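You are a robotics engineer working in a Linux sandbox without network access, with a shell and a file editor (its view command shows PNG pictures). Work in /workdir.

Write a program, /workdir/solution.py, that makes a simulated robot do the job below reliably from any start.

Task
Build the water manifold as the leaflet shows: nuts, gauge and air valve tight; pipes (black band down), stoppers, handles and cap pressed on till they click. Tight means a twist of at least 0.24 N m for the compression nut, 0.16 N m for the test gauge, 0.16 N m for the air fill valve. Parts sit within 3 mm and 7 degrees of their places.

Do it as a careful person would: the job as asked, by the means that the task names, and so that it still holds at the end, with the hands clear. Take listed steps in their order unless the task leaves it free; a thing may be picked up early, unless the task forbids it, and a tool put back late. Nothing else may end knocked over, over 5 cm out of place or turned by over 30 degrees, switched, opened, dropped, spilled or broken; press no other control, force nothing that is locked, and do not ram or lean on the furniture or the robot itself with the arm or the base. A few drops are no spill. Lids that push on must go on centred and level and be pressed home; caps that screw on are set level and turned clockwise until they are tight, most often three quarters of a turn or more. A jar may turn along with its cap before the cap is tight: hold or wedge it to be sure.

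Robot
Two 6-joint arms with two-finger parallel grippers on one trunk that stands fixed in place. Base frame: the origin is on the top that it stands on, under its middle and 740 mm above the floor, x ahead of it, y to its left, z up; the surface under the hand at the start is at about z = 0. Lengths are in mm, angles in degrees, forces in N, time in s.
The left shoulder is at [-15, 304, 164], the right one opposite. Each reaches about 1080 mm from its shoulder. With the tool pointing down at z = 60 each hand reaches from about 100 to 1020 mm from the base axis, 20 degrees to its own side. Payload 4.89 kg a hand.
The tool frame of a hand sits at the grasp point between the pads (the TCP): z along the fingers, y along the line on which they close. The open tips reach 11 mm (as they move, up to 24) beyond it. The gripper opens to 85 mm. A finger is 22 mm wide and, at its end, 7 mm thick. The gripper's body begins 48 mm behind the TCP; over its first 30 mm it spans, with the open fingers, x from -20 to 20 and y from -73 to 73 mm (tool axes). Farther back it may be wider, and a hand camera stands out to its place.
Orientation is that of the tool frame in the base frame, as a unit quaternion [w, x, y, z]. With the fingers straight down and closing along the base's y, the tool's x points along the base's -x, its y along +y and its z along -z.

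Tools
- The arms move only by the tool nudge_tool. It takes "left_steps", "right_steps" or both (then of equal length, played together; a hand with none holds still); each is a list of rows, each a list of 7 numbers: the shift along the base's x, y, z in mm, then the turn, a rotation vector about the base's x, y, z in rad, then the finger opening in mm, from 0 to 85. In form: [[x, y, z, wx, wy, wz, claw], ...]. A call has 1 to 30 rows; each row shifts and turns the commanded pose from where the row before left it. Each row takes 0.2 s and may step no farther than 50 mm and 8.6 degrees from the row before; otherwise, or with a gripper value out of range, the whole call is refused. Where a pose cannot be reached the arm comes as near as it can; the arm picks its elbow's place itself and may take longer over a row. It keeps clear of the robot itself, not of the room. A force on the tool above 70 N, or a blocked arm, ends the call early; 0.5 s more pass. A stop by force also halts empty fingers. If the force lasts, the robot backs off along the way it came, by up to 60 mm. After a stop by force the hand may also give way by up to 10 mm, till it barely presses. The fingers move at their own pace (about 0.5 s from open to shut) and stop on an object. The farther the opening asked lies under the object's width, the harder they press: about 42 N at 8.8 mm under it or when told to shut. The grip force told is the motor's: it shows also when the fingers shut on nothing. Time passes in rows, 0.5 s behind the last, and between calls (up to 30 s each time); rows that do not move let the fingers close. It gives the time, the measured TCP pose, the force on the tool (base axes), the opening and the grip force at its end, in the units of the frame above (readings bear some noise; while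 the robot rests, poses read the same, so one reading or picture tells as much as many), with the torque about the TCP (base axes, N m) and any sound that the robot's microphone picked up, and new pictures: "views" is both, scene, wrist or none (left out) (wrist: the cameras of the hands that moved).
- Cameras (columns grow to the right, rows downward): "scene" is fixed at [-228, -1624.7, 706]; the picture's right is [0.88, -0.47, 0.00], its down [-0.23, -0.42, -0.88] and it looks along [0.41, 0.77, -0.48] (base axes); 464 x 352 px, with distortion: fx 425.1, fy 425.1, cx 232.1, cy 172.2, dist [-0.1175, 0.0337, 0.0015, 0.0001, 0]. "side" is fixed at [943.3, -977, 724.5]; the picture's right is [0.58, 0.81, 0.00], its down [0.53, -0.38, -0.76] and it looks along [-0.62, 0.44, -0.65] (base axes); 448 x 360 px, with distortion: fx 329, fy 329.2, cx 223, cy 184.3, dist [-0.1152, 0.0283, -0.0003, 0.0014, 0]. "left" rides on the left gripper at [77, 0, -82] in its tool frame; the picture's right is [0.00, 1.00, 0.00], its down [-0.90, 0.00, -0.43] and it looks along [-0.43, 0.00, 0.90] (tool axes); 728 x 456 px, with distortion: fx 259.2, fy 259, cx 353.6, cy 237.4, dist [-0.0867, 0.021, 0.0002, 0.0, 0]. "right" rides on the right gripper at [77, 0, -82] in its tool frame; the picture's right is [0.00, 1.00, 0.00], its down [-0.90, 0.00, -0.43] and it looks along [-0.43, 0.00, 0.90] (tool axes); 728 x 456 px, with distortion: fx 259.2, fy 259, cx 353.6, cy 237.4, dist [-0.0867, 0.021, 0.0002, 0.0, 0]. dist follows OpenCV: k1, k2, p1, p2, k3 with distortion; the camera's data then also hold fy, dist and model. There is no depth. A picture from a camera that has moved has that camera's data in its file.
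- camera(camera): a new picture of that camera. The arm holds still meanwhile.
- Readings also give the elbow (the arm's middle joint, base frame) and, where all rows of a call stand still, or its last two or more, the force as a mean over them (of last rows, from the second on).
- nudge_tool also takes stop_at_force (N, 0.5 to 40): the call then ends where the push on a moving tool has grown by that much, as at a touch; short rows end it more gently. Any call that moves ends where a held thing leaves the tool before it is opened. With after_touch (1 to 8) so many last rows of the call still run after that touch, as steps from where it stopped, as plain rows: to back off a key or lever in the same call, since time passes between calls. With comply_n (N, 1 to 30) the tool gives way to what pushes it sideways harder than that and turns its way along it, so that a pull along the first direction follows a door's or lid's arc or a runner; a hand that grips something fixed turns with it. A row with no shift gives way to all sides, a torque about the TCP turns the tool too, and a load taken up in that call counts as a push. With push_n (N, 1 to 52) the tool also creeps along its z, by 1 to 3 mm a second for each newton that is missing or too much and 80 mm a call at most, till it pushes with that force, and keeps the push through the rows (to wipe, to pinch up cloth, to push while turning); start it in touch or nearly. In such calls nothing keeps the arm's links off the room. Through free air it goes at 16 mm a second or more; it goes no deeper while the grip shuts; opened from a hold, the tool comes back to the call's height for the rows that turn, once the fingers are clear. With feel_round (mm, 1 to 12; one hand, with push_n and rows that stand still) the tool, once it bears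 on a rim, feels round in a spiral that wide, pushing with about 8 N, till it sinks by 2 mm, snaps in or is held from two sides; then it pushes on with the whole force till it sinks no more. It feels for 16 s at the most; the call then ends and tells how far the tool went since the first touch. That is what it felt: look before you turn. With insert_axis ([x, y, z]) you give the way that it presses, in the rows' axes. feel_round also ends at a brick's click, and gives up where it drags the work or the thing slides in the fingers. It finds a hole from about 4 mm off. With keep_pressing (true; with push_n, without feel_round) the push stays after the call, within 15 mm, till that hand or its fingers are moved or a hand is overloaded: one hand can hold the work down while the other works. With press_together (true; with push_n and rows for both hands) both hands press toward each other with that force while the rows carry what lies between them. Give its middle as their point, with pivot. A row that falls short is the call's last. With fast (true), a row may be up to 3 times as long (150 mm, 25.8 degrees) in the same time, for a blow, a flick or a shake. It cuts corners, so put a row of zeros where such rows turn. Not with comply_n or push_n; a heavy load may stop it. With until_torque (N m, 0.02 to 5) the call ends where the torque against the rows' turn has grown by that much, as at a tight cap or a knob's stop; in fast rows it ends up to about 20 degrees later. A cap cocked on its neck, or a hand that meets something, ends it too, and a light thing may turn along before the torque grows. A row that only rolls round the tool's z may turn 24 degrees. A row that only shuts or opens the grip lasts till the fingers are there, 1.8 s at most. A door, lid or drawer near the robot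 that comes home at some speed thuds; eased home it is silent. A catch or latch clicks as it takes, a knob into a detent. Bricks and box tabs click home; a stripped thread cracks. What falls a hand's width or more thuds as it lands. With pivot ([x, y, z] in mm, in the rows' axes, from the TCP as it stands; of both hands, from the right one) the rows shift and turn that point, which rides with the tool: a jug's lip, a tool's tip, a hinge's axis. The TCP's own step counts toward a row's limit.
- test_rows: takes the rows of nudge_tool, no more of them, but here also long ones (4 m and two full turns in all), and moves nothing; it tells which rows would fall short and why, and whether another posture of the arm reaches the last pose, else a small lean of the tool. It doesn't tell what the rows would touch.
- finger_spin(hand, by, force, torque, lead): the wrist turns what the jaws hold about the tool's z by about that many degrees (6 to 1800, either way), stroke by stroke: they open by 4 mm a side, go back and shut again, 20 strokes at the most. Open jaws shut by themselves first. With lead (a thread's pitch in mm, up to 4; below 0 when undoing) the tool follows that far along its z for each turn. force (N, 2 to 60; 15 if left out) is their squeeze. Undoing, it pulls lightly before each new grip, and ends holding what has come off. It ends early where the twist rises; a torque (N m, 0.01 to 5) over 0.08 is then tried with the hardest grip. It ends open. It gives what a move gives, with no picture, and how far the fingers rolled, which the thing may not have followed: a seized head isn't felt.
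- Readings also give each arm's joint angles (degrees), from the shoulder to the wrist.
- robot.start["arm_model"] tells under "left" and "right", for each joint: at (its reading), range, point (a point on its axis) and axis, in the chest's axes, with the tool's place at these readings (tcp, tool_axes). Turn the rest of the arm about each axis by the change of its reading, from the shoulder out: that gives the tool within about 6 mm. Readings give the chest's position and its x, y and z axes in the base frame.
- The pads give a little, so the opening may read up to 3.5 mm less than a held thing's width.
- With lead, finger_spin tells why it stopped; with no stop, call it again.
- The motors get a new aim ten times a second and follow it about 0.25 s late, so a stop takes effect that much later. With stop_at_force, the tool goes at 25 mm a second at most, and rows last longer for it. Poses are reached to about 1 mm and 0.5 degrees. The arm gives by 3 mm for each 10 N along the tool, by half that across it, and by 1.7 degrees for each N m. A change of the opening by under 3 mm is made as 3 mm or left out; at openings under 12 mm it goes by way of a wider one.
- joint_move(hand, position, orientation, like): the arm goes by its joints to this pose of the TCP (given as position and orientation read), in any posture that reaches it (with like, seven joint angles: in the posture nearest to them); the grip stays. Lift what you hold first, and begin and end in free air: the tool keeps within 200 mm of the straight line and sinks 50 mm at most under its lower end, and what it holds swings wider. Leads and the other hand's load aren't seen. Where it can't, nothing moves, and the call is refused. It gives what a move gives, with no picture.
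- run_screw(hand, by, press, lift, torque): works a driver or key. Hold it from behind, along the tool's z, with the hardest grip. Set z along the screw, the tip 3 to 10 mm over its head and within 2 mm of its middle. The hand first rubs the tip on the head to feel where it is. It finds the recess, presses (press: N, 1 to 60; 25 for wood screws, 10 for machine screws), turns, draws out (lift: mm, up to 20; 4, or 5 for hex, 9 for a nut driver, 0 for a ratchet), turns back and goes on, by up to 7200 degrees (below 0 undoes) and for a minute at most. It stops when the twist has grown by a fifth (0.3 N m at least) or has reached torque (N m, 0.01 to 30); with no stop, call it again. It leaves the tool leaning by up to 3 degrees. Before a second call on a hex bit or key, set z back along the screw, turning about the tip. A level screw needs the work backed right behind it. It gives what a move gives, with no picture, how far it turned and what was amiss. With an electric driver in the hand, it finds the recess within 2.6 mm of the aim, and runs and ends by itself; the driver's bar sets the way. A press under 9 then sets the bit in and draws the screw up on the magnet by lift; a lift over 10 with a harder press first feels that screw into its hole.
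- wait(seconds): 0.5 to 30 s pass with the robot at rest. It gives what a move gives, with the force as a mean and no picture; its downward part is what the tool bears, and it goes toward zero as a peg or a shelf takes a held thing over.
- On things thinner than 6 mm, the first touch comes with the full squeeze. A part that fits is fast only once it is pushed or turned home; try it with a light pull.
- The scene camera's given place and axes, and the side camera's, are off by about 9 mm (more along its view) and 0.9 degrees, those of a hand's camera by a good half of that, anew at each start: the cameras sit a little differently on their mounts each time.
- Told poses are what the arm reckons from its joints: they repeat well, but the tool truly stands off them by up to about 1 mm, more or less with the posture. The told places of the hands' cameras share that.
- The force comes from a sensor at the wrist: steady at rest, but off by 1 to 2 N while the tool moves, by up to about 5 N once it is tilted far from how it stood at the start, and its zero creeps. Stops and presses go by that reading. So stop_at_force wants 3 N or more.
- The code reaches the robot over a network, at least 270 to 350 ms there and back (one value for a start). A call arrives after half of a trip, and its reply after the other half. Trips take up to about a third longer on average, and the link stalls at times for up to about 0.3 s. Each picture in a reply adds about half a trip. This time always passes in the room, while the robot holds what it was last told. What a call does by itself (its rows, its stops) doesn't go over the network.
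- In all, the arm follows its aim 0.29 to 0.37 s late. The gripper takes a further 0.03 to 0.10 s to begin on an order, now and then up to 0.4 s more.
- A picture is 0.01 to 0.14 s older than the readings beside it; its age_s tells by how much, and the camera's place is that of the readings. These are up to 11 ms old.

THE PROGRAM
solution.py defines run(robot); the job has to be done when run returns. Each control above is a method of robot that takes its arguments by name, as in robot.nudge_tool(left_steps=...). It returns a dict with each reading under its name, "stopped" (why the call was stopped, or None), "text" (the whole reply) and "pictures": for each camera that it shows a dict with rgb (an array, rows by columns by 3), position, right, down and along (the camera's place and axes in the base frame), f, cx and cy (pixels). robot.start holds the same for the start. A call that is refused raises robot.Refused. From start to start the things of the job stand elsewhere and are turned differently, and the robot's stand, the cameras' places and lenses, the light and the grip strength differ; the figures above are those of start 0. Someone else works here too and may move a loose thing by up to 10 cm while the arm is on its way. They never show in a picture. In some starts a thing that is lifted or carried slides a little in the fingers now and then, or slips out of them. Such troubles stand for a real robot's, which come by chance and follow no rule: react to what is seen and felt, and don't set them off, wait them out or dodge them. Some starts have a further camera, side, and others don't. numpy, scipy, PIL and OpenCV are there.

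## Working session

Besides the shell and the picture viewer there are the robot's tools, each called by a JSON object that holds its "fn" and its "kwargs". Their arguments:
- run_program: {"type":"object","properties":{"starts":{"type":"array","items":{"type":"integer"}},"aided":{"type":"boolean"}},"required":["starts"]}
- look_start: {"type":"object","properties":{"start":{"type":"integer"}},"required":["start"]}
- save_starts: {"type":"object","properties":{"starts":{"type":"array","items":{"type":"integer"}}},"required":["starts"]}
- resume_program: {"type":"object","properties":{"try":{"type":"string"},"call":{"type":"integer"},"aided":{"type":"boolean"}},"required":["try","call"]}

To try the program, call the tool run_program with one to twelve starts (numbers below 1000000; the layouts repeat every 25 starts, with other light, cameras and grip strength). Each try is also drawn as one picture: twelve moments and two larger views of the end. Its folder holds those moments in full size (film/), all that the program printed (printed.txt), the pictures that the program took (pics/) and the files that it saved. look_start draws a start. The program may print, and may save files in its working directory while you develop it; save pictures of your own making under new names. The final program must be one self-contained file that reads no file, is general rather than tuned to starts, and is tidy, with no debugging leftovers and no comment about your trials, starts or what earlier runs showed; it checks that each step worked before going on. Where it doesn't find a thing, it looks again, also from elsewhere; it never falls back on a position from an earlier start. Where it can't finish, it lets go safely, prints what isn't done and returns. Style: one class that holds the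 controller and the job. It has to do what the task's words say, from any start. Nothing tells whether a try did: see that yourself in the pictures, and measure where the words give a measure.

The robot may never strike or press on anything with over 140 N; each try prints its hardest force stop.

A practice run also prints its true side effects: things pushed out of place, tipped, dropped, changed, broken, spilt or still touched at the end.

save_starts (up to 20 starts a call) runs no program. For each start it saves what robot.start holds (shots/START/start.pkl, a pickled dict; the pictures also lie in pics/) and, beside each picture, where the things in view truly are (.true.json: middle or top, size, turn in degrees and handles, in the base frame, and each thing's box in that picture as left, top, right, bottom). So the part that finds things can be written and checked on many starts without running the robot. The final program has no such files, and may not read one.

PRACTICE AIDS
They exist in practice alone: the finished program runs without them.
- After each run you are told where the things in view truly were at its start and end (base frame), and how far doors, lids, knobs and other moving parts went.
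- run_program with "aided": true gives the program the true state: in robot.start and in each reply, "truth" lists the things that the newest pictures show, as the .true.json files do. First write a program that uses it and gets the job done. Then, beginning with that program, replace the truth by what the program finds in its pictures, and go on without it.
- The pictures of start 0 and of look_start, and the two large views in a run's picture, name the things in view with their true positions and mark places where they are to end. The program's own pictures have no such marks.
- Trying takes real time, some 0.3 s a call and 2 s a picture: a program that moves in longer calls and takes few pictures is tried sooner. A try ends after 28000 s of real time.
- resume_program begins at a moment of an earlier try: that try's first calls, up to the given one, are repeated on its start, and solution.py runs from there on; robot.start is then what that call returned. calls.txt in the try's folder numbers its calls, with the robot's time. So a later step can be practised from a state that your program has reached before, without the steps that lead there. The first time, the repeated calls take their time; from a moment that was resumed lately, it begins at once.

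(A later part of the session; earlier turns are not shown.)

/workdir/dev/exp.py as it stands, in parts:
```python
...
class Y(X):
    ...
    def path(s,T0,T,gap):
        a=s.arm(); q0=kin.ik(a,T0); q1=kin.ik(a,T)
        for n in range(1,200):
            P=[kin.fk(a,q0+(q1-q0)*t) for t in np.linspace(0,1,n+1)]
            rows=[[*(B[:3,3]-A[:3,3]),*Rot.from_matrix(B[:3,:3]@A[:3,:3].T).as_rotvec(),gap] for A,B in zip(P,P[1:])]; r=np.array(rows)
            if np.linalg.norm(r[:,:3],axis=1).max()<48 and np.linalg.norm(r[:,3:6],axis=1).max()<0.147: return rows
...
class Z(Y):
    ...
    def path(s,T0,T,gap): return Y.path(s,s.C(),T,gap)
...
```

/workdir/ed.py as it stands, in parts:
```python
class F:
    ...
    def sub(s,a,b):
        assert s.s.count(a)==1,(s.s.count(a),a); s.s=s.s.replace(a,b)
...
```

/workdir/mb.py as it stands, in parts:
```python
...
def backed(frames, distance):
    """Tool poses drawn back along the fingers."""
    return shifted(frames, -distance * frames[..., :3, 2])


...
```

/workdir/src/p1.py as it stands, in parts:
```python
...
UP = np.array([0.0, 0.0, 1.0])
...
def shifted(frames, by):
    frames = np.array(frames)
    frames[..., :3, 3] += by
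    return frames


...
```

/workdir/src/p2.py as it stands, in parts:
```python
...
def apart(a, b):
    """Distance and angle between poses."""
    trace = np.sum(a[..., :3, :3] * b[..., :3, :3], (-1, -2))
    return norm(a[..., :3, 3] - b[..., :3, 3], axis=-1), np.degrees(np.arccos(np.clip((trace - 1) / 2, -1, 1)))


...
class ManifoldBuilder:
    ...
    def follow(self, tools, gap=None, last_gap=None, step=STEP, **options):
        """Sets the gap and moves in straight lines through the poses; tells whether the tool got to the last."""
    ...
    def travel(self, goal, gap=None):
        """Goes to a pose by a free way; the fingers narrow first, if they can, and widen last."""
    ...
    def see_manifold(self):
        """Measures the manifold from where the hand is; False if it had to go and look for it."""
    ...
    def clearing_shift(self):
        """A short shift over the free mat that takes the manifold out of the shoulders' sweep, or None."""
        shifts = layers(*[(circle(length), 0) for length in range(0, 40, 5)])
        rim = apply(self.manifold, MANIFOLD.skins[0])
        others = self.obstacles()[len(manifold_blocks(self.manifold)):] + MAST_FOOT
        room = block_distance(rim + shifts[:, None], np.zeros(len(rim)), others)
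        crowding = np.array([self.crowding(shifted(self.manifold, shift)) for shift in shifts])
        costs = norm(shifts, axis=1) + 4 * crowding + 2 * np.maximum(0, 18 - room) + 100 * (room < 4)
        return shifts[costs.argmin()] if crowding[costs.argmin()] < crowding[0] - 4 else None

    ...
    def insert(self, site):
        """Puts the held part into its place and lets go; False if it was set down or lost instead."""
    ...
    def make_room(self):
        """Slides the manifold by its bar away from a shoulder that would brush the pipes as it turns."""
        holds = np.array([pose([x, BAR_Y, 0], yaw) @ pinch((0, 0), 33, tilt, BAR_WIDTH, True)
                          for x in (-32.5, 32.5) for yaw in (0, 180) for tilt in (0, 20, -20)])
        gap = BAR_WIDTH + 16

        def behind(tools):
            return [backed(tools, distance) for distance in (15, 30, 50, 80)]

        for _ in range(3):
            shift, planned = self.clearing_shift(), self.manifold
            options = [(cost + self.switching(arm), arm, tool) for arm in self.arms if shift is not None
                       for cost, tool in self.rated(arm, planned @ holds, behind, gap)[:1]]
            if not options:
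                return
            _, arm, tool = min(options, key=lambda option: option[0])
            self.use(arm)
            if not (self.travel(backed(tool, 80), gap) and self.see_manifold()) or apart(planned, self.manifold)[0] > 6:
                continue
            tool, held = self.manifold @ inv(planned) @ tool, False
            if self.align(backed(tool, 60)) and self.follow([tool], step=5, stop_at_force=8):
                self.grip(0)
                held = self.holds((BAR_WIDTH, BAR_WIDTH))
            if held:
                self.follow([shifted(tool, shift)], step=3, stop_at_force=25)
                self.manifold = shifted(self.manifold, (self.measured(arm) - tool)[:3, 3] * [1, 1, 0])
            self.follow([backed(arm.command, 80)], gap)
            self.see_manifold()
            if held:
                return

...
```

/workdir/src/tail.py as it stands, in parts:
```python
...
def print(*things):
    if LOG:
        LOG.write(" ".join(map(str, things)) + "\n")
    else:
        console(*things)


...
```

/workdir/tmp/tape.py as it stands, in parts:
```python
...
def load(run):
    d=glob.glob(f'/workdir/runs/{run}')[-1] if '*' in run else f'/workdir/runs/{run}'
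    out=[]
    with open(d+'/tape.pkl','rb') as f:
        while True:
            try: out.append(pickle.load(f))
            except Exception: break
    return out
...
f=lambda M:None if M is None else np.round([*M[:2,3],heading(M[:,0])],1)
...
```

```bash
cd /workdir/runs; for s in 330 332 308; do sed -n '/> make_room/,/< make_room/p' 017_start$s/log.txt | cut -c1-200; done
```

```text
> make_room()
> clearing_shift()
< clearing_shift = [18. 18.  0.] cpu 0.0
   #22 t59 r 11r g48  -> [214.0 -194.2 135.7] yaw 9 tilt -0 gap 48.0 F [-0.1, 0.0, 0.5] Tz 0.02
> see_manifold()
   #23 picture
> track(view, view, [180.3 -186.6 0.0 yaw -171.5])
< track = [180.7 -186.6 0.0 yaw -171.5] cpu 0.1
< see_manifold = True cpu 0.1
  manifold [180.7 -186.6 0.0 yaw -171.5] mount [-0.57  7.04 -1.71] [-0.02  0.02  0.45]
   #24 t61 r 1r g48  -> [214.6 -194.2 116.2] yaw 9 tilt 0 gap 48.0 F [0.0, -0.1, 0.9] Tz 0.03
   #25 t64 r 13r g48 stop_at_force=8 -> [214.8 -194.1 56.4] yaw 9 tilt 0 gap 48.0 F [-0.1, -0.2, 0.7] Tz 0.02
   #26 t66 r 1r g0  -> [214.6 -194.5 56.4] yaw 8 tilt 0 gap 32.0 F [0.8, -2.9, 0.6] Tz 0.31
   #27 t68 r 9r g0 stop_at_force=25 -> [217.1 -191.4 55.5] yaw 9 tilt -0 gap 32.0 F [4.9, 4.7, 0.4] Tz 0.15 STOP stopped in row 4 (right hand): the force on the tool changed by as much as was asked; t
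   #28 t70 r 3r g48  -> [215.1 -193.4 136.0] yaw 8 tilt 0 gap 48.4 F [0.2, -0.1, -0.1] Tz 0.02
> see_manifold()
   #29 picture
> track(view, view, [183.1 -183.8 0.0 yaw -171.5])
< track = [182.2 -184.7 0.0 yaw -171.5] cpu 0.1
< see_manifold = True cpu 0.1
  manifold [182.2 -184.7 0.0 yaw -171.5] mount [-0.57  7.04 -1.71] [-0.02  0.02  0.45]
< make_room = None cpu 0.5
> make_room()
> clearing_shift()
< clearing_shift = [10. 23.  0.] cpu 0.0
   #21 t54 r 10r g48  -> [224.5 -209.7 136.8] yaw 3 tilt -0 gap 48.1 F [-0.4, 0.3, 1.0] Tz 0.0
> see_manifold()
   #22 picture
> track(view, view, [191.4 -198.6 0.0 yaw -177.0])
< track = [191.7 -198.7 0.0 yaw -177.1] cpu 0.1
< see_manifold = True cpu 0.1
  manifold [191.7 -198.7 0.0 yaw -177.1] mount [4.   0.19 4.74] [-0.85 -0.47  0.49]
   #23 t56 r 1r g48  -> [224.4 -209.9 116.8] yaw 3 tilt 0 gap 48.1 F [0.5, 0.4, 2.0] Tz 0.01
   #24 t57 r 1r g48  -> [225.9 -208.9 117.1] yaw 3 tilt 0 gap 48.1 F [0.7, 0.4, 0.5] Tz 0.02
   #25 t61 r 13r g48 stop_at_force=8 -> [223.7 -209.2 56.7] yaw 3 tilt 0 gap 48.1 F [-0.4, 0.5, 0.7] Tz 0.0
   #26 t63 r 1r g0  -> [223.4 -209.6 56.6] yaw 3 tilt 0 gap 31.9 F [-2.8, -0.4, 0.3] Tz 0.41
   #27 t65 r 9r g0 stop_at_force=25 -> [227.9 -199.9 55.9] yaw 3 tilt 0 gap 31.9 F [-1.7, 4.3, 0.7] Tz -0.11 STOP stopped in row 6 (right hand): the force on the tool changed by as much as was asked; 
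   #28 t67 r 3r g48  -> [228.2 -200.4 137.1] yaw 3 tilt -0 gap 48.7 F [-0.7, 0.2, -0.3] Tz 0.0
> see_manifold()
   #29 picture
> track(view, view, [194.8 -189.1 0.0 yaw -177.1])
< track = [195.0 -189.8 0.0 yaw -177.0] cpu 0.1
< see_manifold = True cpu 0.1
  manifold [195.0 -189.8 0.0 yaw -177.0] mount [4.   0.19 4.74] [-0.85 -0.47  0.49]
< make_room = None cpu 0.5
> make_room()
> clearing_shift()
< clearing_shift = [4. 9. 0.] cpu 0.0
   #22 t59 r 10r g48  -> [230.8 -194.2 136.8] yaw 4 tilt -0 gap 48.0 F [-0.2, -0.4, 0.5] Tz 0.02
> see_manifold()
   #23 picture
> track(view, view, [198.3 -183.6 0.0 yaw -175.8])
< track = [198.5 -183.5 0.0 yaw -175.8] cpu 0.1
< see_manifold = True cpu 0.2
  manifold [198.5 -183.5 0.0 yaw -175.8] mount [ 3.02  0.8  -3.81] [-0.03 -0.09 -0.37]
   #24 t60 r 1r g48  -> [232.0 -193.5 116.5] yaw 4 tilt 0 gap 48.0 F [-0.1, -0.7, -0.1] Tz 0.02
   #25 t64 r 13r g48 stop_at_force=8 -> [231.9 -193.8 56.9] yaw 4 tilt 0 gap 48.0 F [0.3, -0.5, 1.0] Tz 0.03
   #26 t66 r 1r g0  -> [231.6 -194.5 56.7] yaw 4 tilt 0 gap 32.0 F [4.0, -1.8, 0.7] Tz 0.52
   #27 t68 r 4r g0 stop_at_force=25 -> [233.3 -188.7 56.0] yaw 5 tilt 0 gap 32.0 F [2.3, 4.4, 0.2] Tz 0.04 STOP stopped in row 4 (right hand): the force on the tool changed by as much as was asked; th
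   #28 t69 r 3r g48  -> [233.8 -190.2 136.9] yaw 4 tilt -0 gap 48.4 F [0.2, -0.9, -0.5] Tz 0.0
> see_manifold()
   #29 picture
> track(view, view, [200.0 -178.6 0.0 yaw -175.8])
< track = [199.7 -179.4 0.0 yaw -175.4] cpu 0.1
< see_manifold = True cpu 0.1
  manifold [199.7 -179.4 0.0 yaw -175.4] mount [ 3.02  0.8  -3.81] [-0.03 -0.09 -0.37]
< make_room = None cpu 0.5
```

```bash
cd /workdir/tmp; python3 - <<'E'
from tape import *
T=load('017_start330'); print(T[27][2]['text'][:900])
E
cd /workdir; cat > tmp/ed3.py <<'E'
import sys; sys.path.insert(0,'/workdir')
from ed import F
with F('p2.py') as f:
    f.sub('''                self.follow([shifted(tool, shift)], step=3, stop_at_force=25)
''','''                eased = shifted(tool, 6 * UP)
                self.follow([eased, shifted(eased, shift), shifted(tool, shift)], step=3, stop_at_force=40)
''')
E
python3 tmp/ed3.py; ./mk.sh survey
```

```text
clock: 67.9
left_position: [-224.0, 700.8, 400.7]
left_orientation: [0.001, 0.976, -0.216, 0.0]
left_contact_force: [0.0, 0.1, 0.5]
left_torque: [-0.01, 0.01, 0.0]
left_finger_gap: 85.2
left_gripper_force: 0.0
left_joint angles: [-154.9, -14.9, 0.0, 94.9, 80.0, 90.1, 0.2]
left_elbow: [161.9, 380.0, 574.9]
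right_position: [217.1, -191.4, 55.5]
right_orientation: [0.002, -0.075, 0.997, 0.0]
right_contact_force: [4.9, 4.7, 0.4]
right_torque: [-0.03, -0.06, 0.15]
right_finger_gap: 32.0
right_gripper_force: 73.4
right_joint angles: [26.7, -20.1, 0.0, 152.8, 132.8, 90.1, 18.1]
right_elbow: [-73.0, -479.0, 562.9]
right joints allow a turn about the tool's z of: [150.0, -190.0]
chest position: [0.0, -0.1, 163.9]
chest axes: [[1.0, 0.0001, 0.0], [-0.0001, 1.0, 0.0], [0.0, 0.0, 1.0]]
stopped in row 4 (right hand): the force on the tool changed by as much as was asked; the commanded pose now lies o
built survey
```

{"fn": "run_program", "kwargs": {"starts": [330,332,308]}}

```text
start 330: the program ran to its end; ended at 76 s after 30 calls; force stops 0; side effects: none; picture: runs/018_start330/film.png
truly, at the start (base frame, mm): water manifold middle [181.0, -186.0, 42.0], turned -171.0 degrees; compression ring middle [375.0, -666.0, 5.0], turned -130.0 degrees; compression ring middle [425.0, -547.0, 5.0], turned 95.0 degrees; compression ring middle [261.0, -456.0, 5.0], turned 35.0 degrees; red pex pipe middle [355.0, 8.0, 53.0], turned -80.0 degrees; compression nut middle [436.0, -310.0, 11.0], turned -40.0 degrees; pipe stopper middle [185.0, -11.0, 11.0], turned 38.0 degrees; red valve handle middle [235.0, -522.0, 7.0], turned -118.0 degrees; white pex pipe middle [364.0, -41.0, 53.0], turned -80.0 degrees; compression nut middle [178.0, -536.0, 11.0], turned 125.0 degrees; pipe stopper middle [452.0, -234.0, 11.0], turned 84.0 degrees; white valve handle middle [134.0, -331.0, 7.0], turned 14.0 degrees; blue pex pipe middle [347.0, 57.0, 53.0], turned -80.0 degrees; compression nut middle [332.0, -419.0, 11.0], turned 59.0 degrees; pipe stopper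 middle [414.0, 87.0, 11.0], turned 134.0 degrees; blue valve handle middle [372.0, -551.0, 7.0], turned -100.0 degrees
truly, at the end (base frame, mm): water manifold middle [206.0, -170.0, 42.0], turned -172.0 degrees; compression ring middle [375.0, -666.0, 5.0], turned -130.0 degrees; compression ring middle [425.0, -547.0, 5.0], turned 95.0 degrees; compression ring middle [261.0, -456.0, 5.0], turned 35.0 degrees; red pex pipe middle [355.0, 8.0, 53.0], turned -80.0 degrees; compression nut middle [436.0, -310.0, 11.0], turned -40.0 degrees; pipe stopper middle [185.0, -11.0, 11.0], turned 38.0 degrees; red valve handle middle [235.0, -522.0, 7.0], turned -118.0 degrees; white pex pipe middle [364.0, -41.0, 53.0], turned -80.0 degrees; compression nut middle [178.0, -536.0, 11.0], turned 125.0 degrees; pipe stopper middle [452.0, -234.0, 11.0], turned 84.0 degrees; white valve handle middle [134.0, -331.0, 7.0], turned 14.0 degrees; blue pex pipe middle [347.0, 57.0, 53.0], turned -80.0 degrees; compression nut middle [332.0, -419.0, 11.0], turned 59.0 degrees; pipe stopper middle [414.0, 87.0, 11.0], turned 134.0 degrees; blue valve handle middle [372.0, -551.0, 7.0], turned -100.0 degrees
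calls 30 clock 75.1 mounted 0 loose 18

start 332: the program ran to its end; ended at 67 s after 28 calls; force stops 0; side effects: none; picture: runs/018_start332/film.png
truly, at the start (base frame, mm): water manifold middle [192.0, -198.0, 42.0], turned -177.0 degrees; compression ring middle [267.0, -481.0, 5.0], turned 88.0 degrees; compression ring middle [184.0, -372.0, 5.0], turned 106.0 degrees; compression ring middle [218.0, -543.0, 5.0], turned -173.0 degrees; red pex pipe middle [399.0, 119.0, 53.0], turned -74.0 degrees; compression nut middle [241.0, -600.0, 11.0], turned -164.0 degrees; pipe stopper middle [208.0, 40.0, 11.0], turned -162.0 degrees; red valve handle middle [387.0, -477.0, 7.0], turned -150.0 degrees; white pex pipe middle [413.0, 71.0, 53.0], turned -74.0 degrees; compression nut middle [337.0, -396.0, 11.0], turned -47.0 degrees; pipe stopper middle [273.0, 54.0, 11.0], turned -155.0 degrees; white valve handle middle [246.0, -432.0, 7.0], turned -172.0 degrees; blue pex pipe middle [385.0, 167.0, 53.0], turned -74.0 degrees; compression nut middle [443.0, -303.0, 11.0], turned -46.0 degrees; pipe stopper middle [156.0, 146.0, 11.0], turned -11.0 degrees; blue valve handle middle [454.0, -166.0, 7.0], turned 34.0 degrees
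truly, at the end (base frame, mm): water manifold middle [201.0, -176.0, 42.0], turned -176.0 degrees; compression ring middle [267.0, -481.0, 5.0], turned 88.0 degrees; compression ring middle [184.0, -372.0, 5.0], turned 106.0 degrees; compression ring middle [218.0, -543.0, 5.0], turned -173.0 degrees; red pex pipe middle [399.0, 119.0, 53.0], turned -74.0 degrees; compression nut middle [241.0, -600.0, 11.0], turned -164.0 degrees; pipe stopper middle [208.0, 40.0, 11.0], turned -162.0 degrees; red valve handle middle [387.0, -477.0, 7.0], turned -150.0 degrees; white pex pipe middle [413.0, 71.0, 53.0], turned -74.0 degrees; compression nut middle [337.0, -396.0, 11.0], turned -47.0 degrees; pipe stopper middle [273.0, 54.0, 11.0], turned -155.0 degrees; white valve handle middle [246.0, -432.0, 7.0], turned -172.0 degrees; blue pex pipe middle [385.0, 167.0, 53.0], turned -74.0 degrees; compression nut middle [443.0, -303.0, 11.0], turned -46.0 degrees; pipe stopper middle [156.0, 146.0, 11.0], turned -11.0 degrees; blue valve handle middle [454.0, -166.0, 7.0], turned 34.0 degrees
calls 28 clock 66.6 mounted 0 loose 18

start 308: the program ran to its end; ended at 79 s after 33 calls; force stops 0; side effects: none; picture: runs/018_start308/film.png
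truly, at the start (base frame, mm): water manifold middle [198.0, -184.0, 42.0], turned -176.0 degrees; compression ring middle [248.0, -511.0, 5.0], turned 111.0 degrees; compression ring middle [403.0, -390.0, 5.0], turned 34.0 degrees; compression ring middle [273.0, -586.0, 5.0], turned -11.0 degrees; red pex pipe middle [358.0, 40.0, 53.0], turned -76.0 degrees; compression nut middle [386.0, -311.0, 11.0], turned 70.0 degrees; pipe stopper middle [469.0, -114.0, 11.0], turned 26.0 degrees; red valve handle middle [169.0, -290.0, 7.0], turned -160.0 degrees; white pex pipe middle [370.0, -9.0, 53.0], turned -76.0 degrees; compression nut middle [424.0, -560.0, 11.0], turned -99.0 degrees; pipe stopper middle [272.0, 169.0, 11.0], turned -151.0 degrees; white valve handle middle [194.0, -377.0, 7.0], turned 176.0 degrees; blue pex pipe middle [346.0, 88.0, 53.0], turned -76.0 degrees; compression nut middle [161.0, -502.0, 11.0], turned 5.0 degrees; pipe stopper middle [450.0, 125.0, 11.0], turned 63.0 degrees; blue valve handle middle [313.0, -566.0, 7.0], turned 87.0 degrees
truly, at the end (base frame, mm): water manifold middle [202.0, -175.0, 42.0], turned -175.0 degrees; compression ring middle [248.0, -511.0, 5.0], turned 111.0 degrees; compression ring middle [403.0, -390.0, 5.0], turned 34.0 degrees; compression ring middle [273.0, -586.0, 5.0], turned -11.0 degrees; red pex pipe middle [358.0, 40.0, 53.0], turned -76.0 degrees; compression nut middle [386.0, -311.0, 11.0], turned 70.0 degrees; pipe stopper middle [469.0, -114.0, 11.0], turned 26.0 degrees; red valve handle middle [169.0, -290.0, 7.0], turned -160.0 degrees; white pex pipe middle [370.0, -9.0, 53.0], turned -76.0 degrees; compression nut middle [424.0, -560.0, 11.0], turned -99.0 degrees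; pipe stopper middle [272.0, 169.0, 11.0], turned -151.0 degrees; white valve handle middle [194.0, -377.0, 7.0], turned 176.0 degrees; blue pex pipe middle [346.0, 88.0, 53.0], turned -76.0 degrees; compression nut middle [161.0, -502.0, 11.0], turned 5.0 degrees; pipe stopper middle [450.0, 125.0, 11.0], turned 63.0 degrees; blue valve handle middle [313.0, -566.0, 7.0], turned 87.0 degrees
calls 33 clock 78.3 mounted 0 loose 18
```

```bash
cd /workdir/runs; for s in 330 332 308; do sed -n '/> make_room/,/< make_room/p' 018_start$s/log.txt | grep -v "track\|see_manifold" | cut -c1-170; done
```

```text
> make_room()
> clearing_shift()
< clearing_shift = [25. 17.  0.] cpu 0.0
   #22 t61 r 11r g48  -> [215.2 -194.1 138.2] yaw 9 tilt -0 gap 48.0 F [0.2, 0.0, 0.5] Tz 0.01
   #23 picture
  manifold [180.5 -186.6 0.0 yaw -171.6] mount [-0.55  6.72 -1.66] [-0.05 -0.02  0.51]
   #24 t63 r 1r g48  -> [214.7 -193.5 116.6] yaw 8 tilt -0 gap 48.0 F [0.0, 0.0, 0.6] Tz 0.01
   #25 t64 r 1r g48  -> [214.3 -194.8 116.6] yaw 8 tilt 0 gap 48.0 F [-0.1, 0.4, 0.6] Tz 0.02
   #26 t67 r 12r g48 stop_at_force=8 -> [214.9 -194.6 56.7] yaw 8 tilt 0 gap 48.0 F [0.2, 0.1, 0.3] Tz 0.03
   #27 t69 r 1r g0  -> [214.9 -194.5 57.0] yaw 8 tilt 0 gap 32.0 F [0.5, 0.8, 0.2] Tz -0.04
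   #28 t73 r 16r g0 stop_at_force=40 -> [239.6 -178.1 57.1] yaw 8 tilt -0 gap 32.0 F [-4.8, -6.0, 2.5] Tz -0.1
   #29 t75 r 3r g48  -> [240.2 -178.2 136.8] yaw 8 tilt -0 gap 48.4 F [-0.1, -0.3, 0.1] Tz 0.01
   #30 picture
  manifold [205.7 -170.9 0.0 yaw -171.7] mount [-0.55  6.72 -1.66] [-0.05 -0.02  0.51]
< make_room = None cpu 0.5
> make_room()
> clearing_shift()
< clearing_shift = [10. 23.  0.] cpu 0.0
   #21 t54 r 10r g48  -> [225.6 -210.0 137.2] yaw 3 tilt 0 gap 48.1 F [0.3, 0.1, 1.3] Tz 0.0
   #22 picture
  manifold [191.9 -198.8 0.0 yaw -177.5] mount [4.   0.32 4.8 ] [-0.86 -0.58  0.91]
   #23 t56 r 1r g48  -> [225.4 -209.7 116.7] yaw 3 tilt 0 gap 48.1 F [0.1, -0.1, 1.2] Tz 0.01
   #24 t59 r 13r g48 stop_at_force=8 -> [225.7 -209.3 57.5] yaw 3 tilt 0 gap 48.1 F [-0.2, -0.1, 1.8] Tz 0.01
   #25 t61 r 1r g0  -> [225.5 -209.5 57.6] yaw 3 tilt 0 gap 31.9 F [0.2, -2.6, 1.2] Tz 0.46
   #26 t65 r 14r g0 stop_at_force=40 -> [235.1 -186.4 57.9] yaw 4 tilt 0 gap 31.9 F [-2.3, -2.5, 0.2] Tz 0.64
   #27 t67 r 3r g48  -> [236.0 -185.9 136.6] yaw 3 tilt 0 gap 48.7 F [-0.1, 1.0, -0.2] Tz 0.01
   #28 picture
  manifold [201.0 -176.4 0.0 yaw -176.9] mount [4.   0.32 4.8 ] [-0.86 -0.58  0.91]
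< make_room = None cpu 0.4
> make_room()
> clearing_shift()
< clearing_shift = [4. 9. 0.] cpu 0.0
   #26 t66 r 7r g48  -> [231.1 -194.2 137.8] yaw 4 tilt 0 gap 48.0 F [0.8, -0.7, 0.6] Tz 0.02
   #27 picture
  manifold [198.6 -183.8 0.0 yaw -175.7] mount [ 2.87  0.75 -3.8 ] [-0.04 -0.03 -0.42]
   #28 t67 r 1r g48  -> [232.1 -193.4 116.2] yaw 4 tilt -0 gap 48.0 F [0.3, -1.5, 0.5] Tz 0.0
   #29 t71 r 13r g48 stop_at_force=8 -> [232.3 -193.8 56.8] yaw 4 tilt -0 gap 48.0 F [0.8, -0.8, 0.6] Tz 0.02
   #30 t73 r 1r g0  -> [232.0 -194.2 56.9] yaw 4 tilt -0 gap 32.0 F [0.1, -1.9, 1.7] Tz -0.42
   #31 t75 r 9r g0 stop_at_force=40 -> [236.0 -185.1 57.0] yaw 5 tilt -0 gap 32.0 F [-6.7, -4.9, 1.4] Tz -0.23
   #32 t78 r 3r g48  -> [235.9 -185.0 136.2] yaw 5 tilt -0 gap 48.4 F [0.4, -1.3, -0.8] Tz 0.01
   #33 picture
  manifold [201.9 -175.3 0.0 yaw -175.2] mount [ 2.87  0.75 -3.8 ] [-0.04 -0.03 -0.42]
< make_room = None cpu 0.5
```

```bash
cd /workdir; cat > tmp/ed4.py <<'E'
import sys; sys.path.insert(0,'/workdir')
from ed import F
with F('p2.py') as f:
    f.sub('for length in range(0, 40, 5)])','for length in range(0, 35, 5)])')
    f.sub('''        """Slides the manifold by its bar away from a shoulder that would brush the pipes as it turns."""
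''','''        """Slides the manifold away from a shoulder that would brush the pipes as it turns.

        It is held by its bar between the outlets and eased up, so that it drags less."""
''')
    f.sub('''            if not (self.travel(backed(tool, 80), gap) and self.see_manifold()) or apart(planned, self.manifold)[0] > 6:
                continue
''','''            seen = self.travel(backed(tool, 80), gap) and self.see_manifold()
            if not seen or apart(planned, self.manifold)[0] > 6:
                continue
''')
E
python3 tmp/ed4.py; ./mk.sh full; awk 'length>120' mb.py | wc -l; sed -n '/def crowding/,/def stroke_plan/p;/def make_room/,/def find(/p' mb.py; head -c 700 runs/016_start330/calls.txt; cp -r src tmp/src_019
```

```text
built full
0
    def crowding(self, frame):
        """How far the outlets of a manifold at this pose lie within the sweep of a shoulder."""
        outlets = apply(frame, [[x, BAR_Y, 0] for x in OUTLETS.values()])
        return max(0, *(SHOULDER_SWEEP - norm((outlet - arm.base)[:2]) for outlet in outlets for arm in self.arms))

    def clearing_shift(self):
        """A short shift over the free mat that takes the manifold out of the shoulders' sweep, or None."""
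        shifts = layers(*[(circle(length), 0) for length in range(0, 35, 5)])
        rim = apply(self.manifold, MANIFOLD.skins[0])
        others = self.obstacles()[len(manifold_blocks(self.manifold)):] + MAST_FOOT
        room = block_distance(rim + shifts[:, None], np.zeros(len(rim)), others)
        crowding = np.array([self.crowding(shifted(self.manifold, shift)) for shift in shifts])
        costs = norm(shifts, axis=1) + 4 * crowding + 2 * np.maximum(0, 18 - room) + 100 * (room < 4)
        return shifts[costs.argmin()] if crowding[costs.argmin()] < crowding[0] - 4 else None

    def stroke_plan(self, site):
    def make_room(self):
        """Slides the manifold away from a shoulder that would brush the pipes as it turns.

        It is held by its bar between the outlets and eased up, so that it drags less."""
        holds = np.array([pose([x, BAR_Y, 0], yaw) @ pinch((0, 0), 33, tilt, BAR_WIDTH, True)
                          for x in (-32.5, 32.5) for yaw in (0, 180) for tilt in (0, 20, -20)])
        gap = BAR_WIDTH + 16

        def behind(tools):
            return [backed(tools, distance) for distance in (15, 30, 50, 80)]

        for _ in range(3):
            shift, planned = self.clearing_shift(), self.manifold
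            options = [(cost + self.switching(arm), arm, tool) for arm in self.arms if shift is not None
                       for cost, tool in self.rated(arm, planned @ holds, behind, gap)[:1]]
            if not options:
                return
            _, arm, tool = min(options, key=lambda option: option[0])
            self.use(arm)
            seen = self.travel(backed(tool, 80), gap) and self.see_manifold()
            if not seen or apart(planned, self.manifold)[0] > 6:
                continue
            tool, held = self.manifold @ inv(planned) @ tool, False
            if self.align(backed(tool, 60)) and self.follow([tool], step=5, stop_at_force=8):
                self.grip(0)
                held = self.holds((BAR_WIDTH, BAR_WIDTH))
            if held:
                eased = shifted(tool, 6 * UP)
                self.follow([eased, shifted(eased, shift), shifted(tool, shift)], step=3, stop_at_force=40)
                self.manifold = shifted(self.manifold, (self.measured(arm) - tool)[:3, 3] * [1, 1, 0])
            self.follow([backed(arm.command, 80)], gap)
            self.see_manifold()
            if held:
                return

    def find(self, site):
1 1.3 s nudge_tool
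2 2.6 s nudge_tool
3 9.6 s nudge_tool
4 11.9 s nudge_tool
5 16.1 s nudge_tool
6 16.4 s camera
7 18.2 s nudge_tool
8 18.5 s camera
9 22.6 s nudge_tool
10 22.9 s camera
11 27.1 s nudge_tool
12 27.4 s camera
13 31.6 s nudge_tool
14 31.9 s camera
15 39.7 s nudge_tool
16 41.5 s nudge_tool
17 41.8 s camera
18 46.2 s nudge_tool
19 46.6 s camera
20 50.8 s nudge_tool
21 51.1 s camera
22 60.5 s nudge_tool
23 60.8 s camera
24 62.4 s nudge_tool
25 66.8 s nudge_tool
26 68.1 s nudge_tool
27 69.9 s nudge_tool
28 72.1 s nudge_tool
29 72.5 s camera
30 73.9 s nudge_tool
31 75.0 s nudge_tool
32 78.8 s nudge_tool
33 81.3 s nudge_tool
34 83.0 s nudge_tool
35 86.7 s nudge_tool
36 87.0 s camera
```

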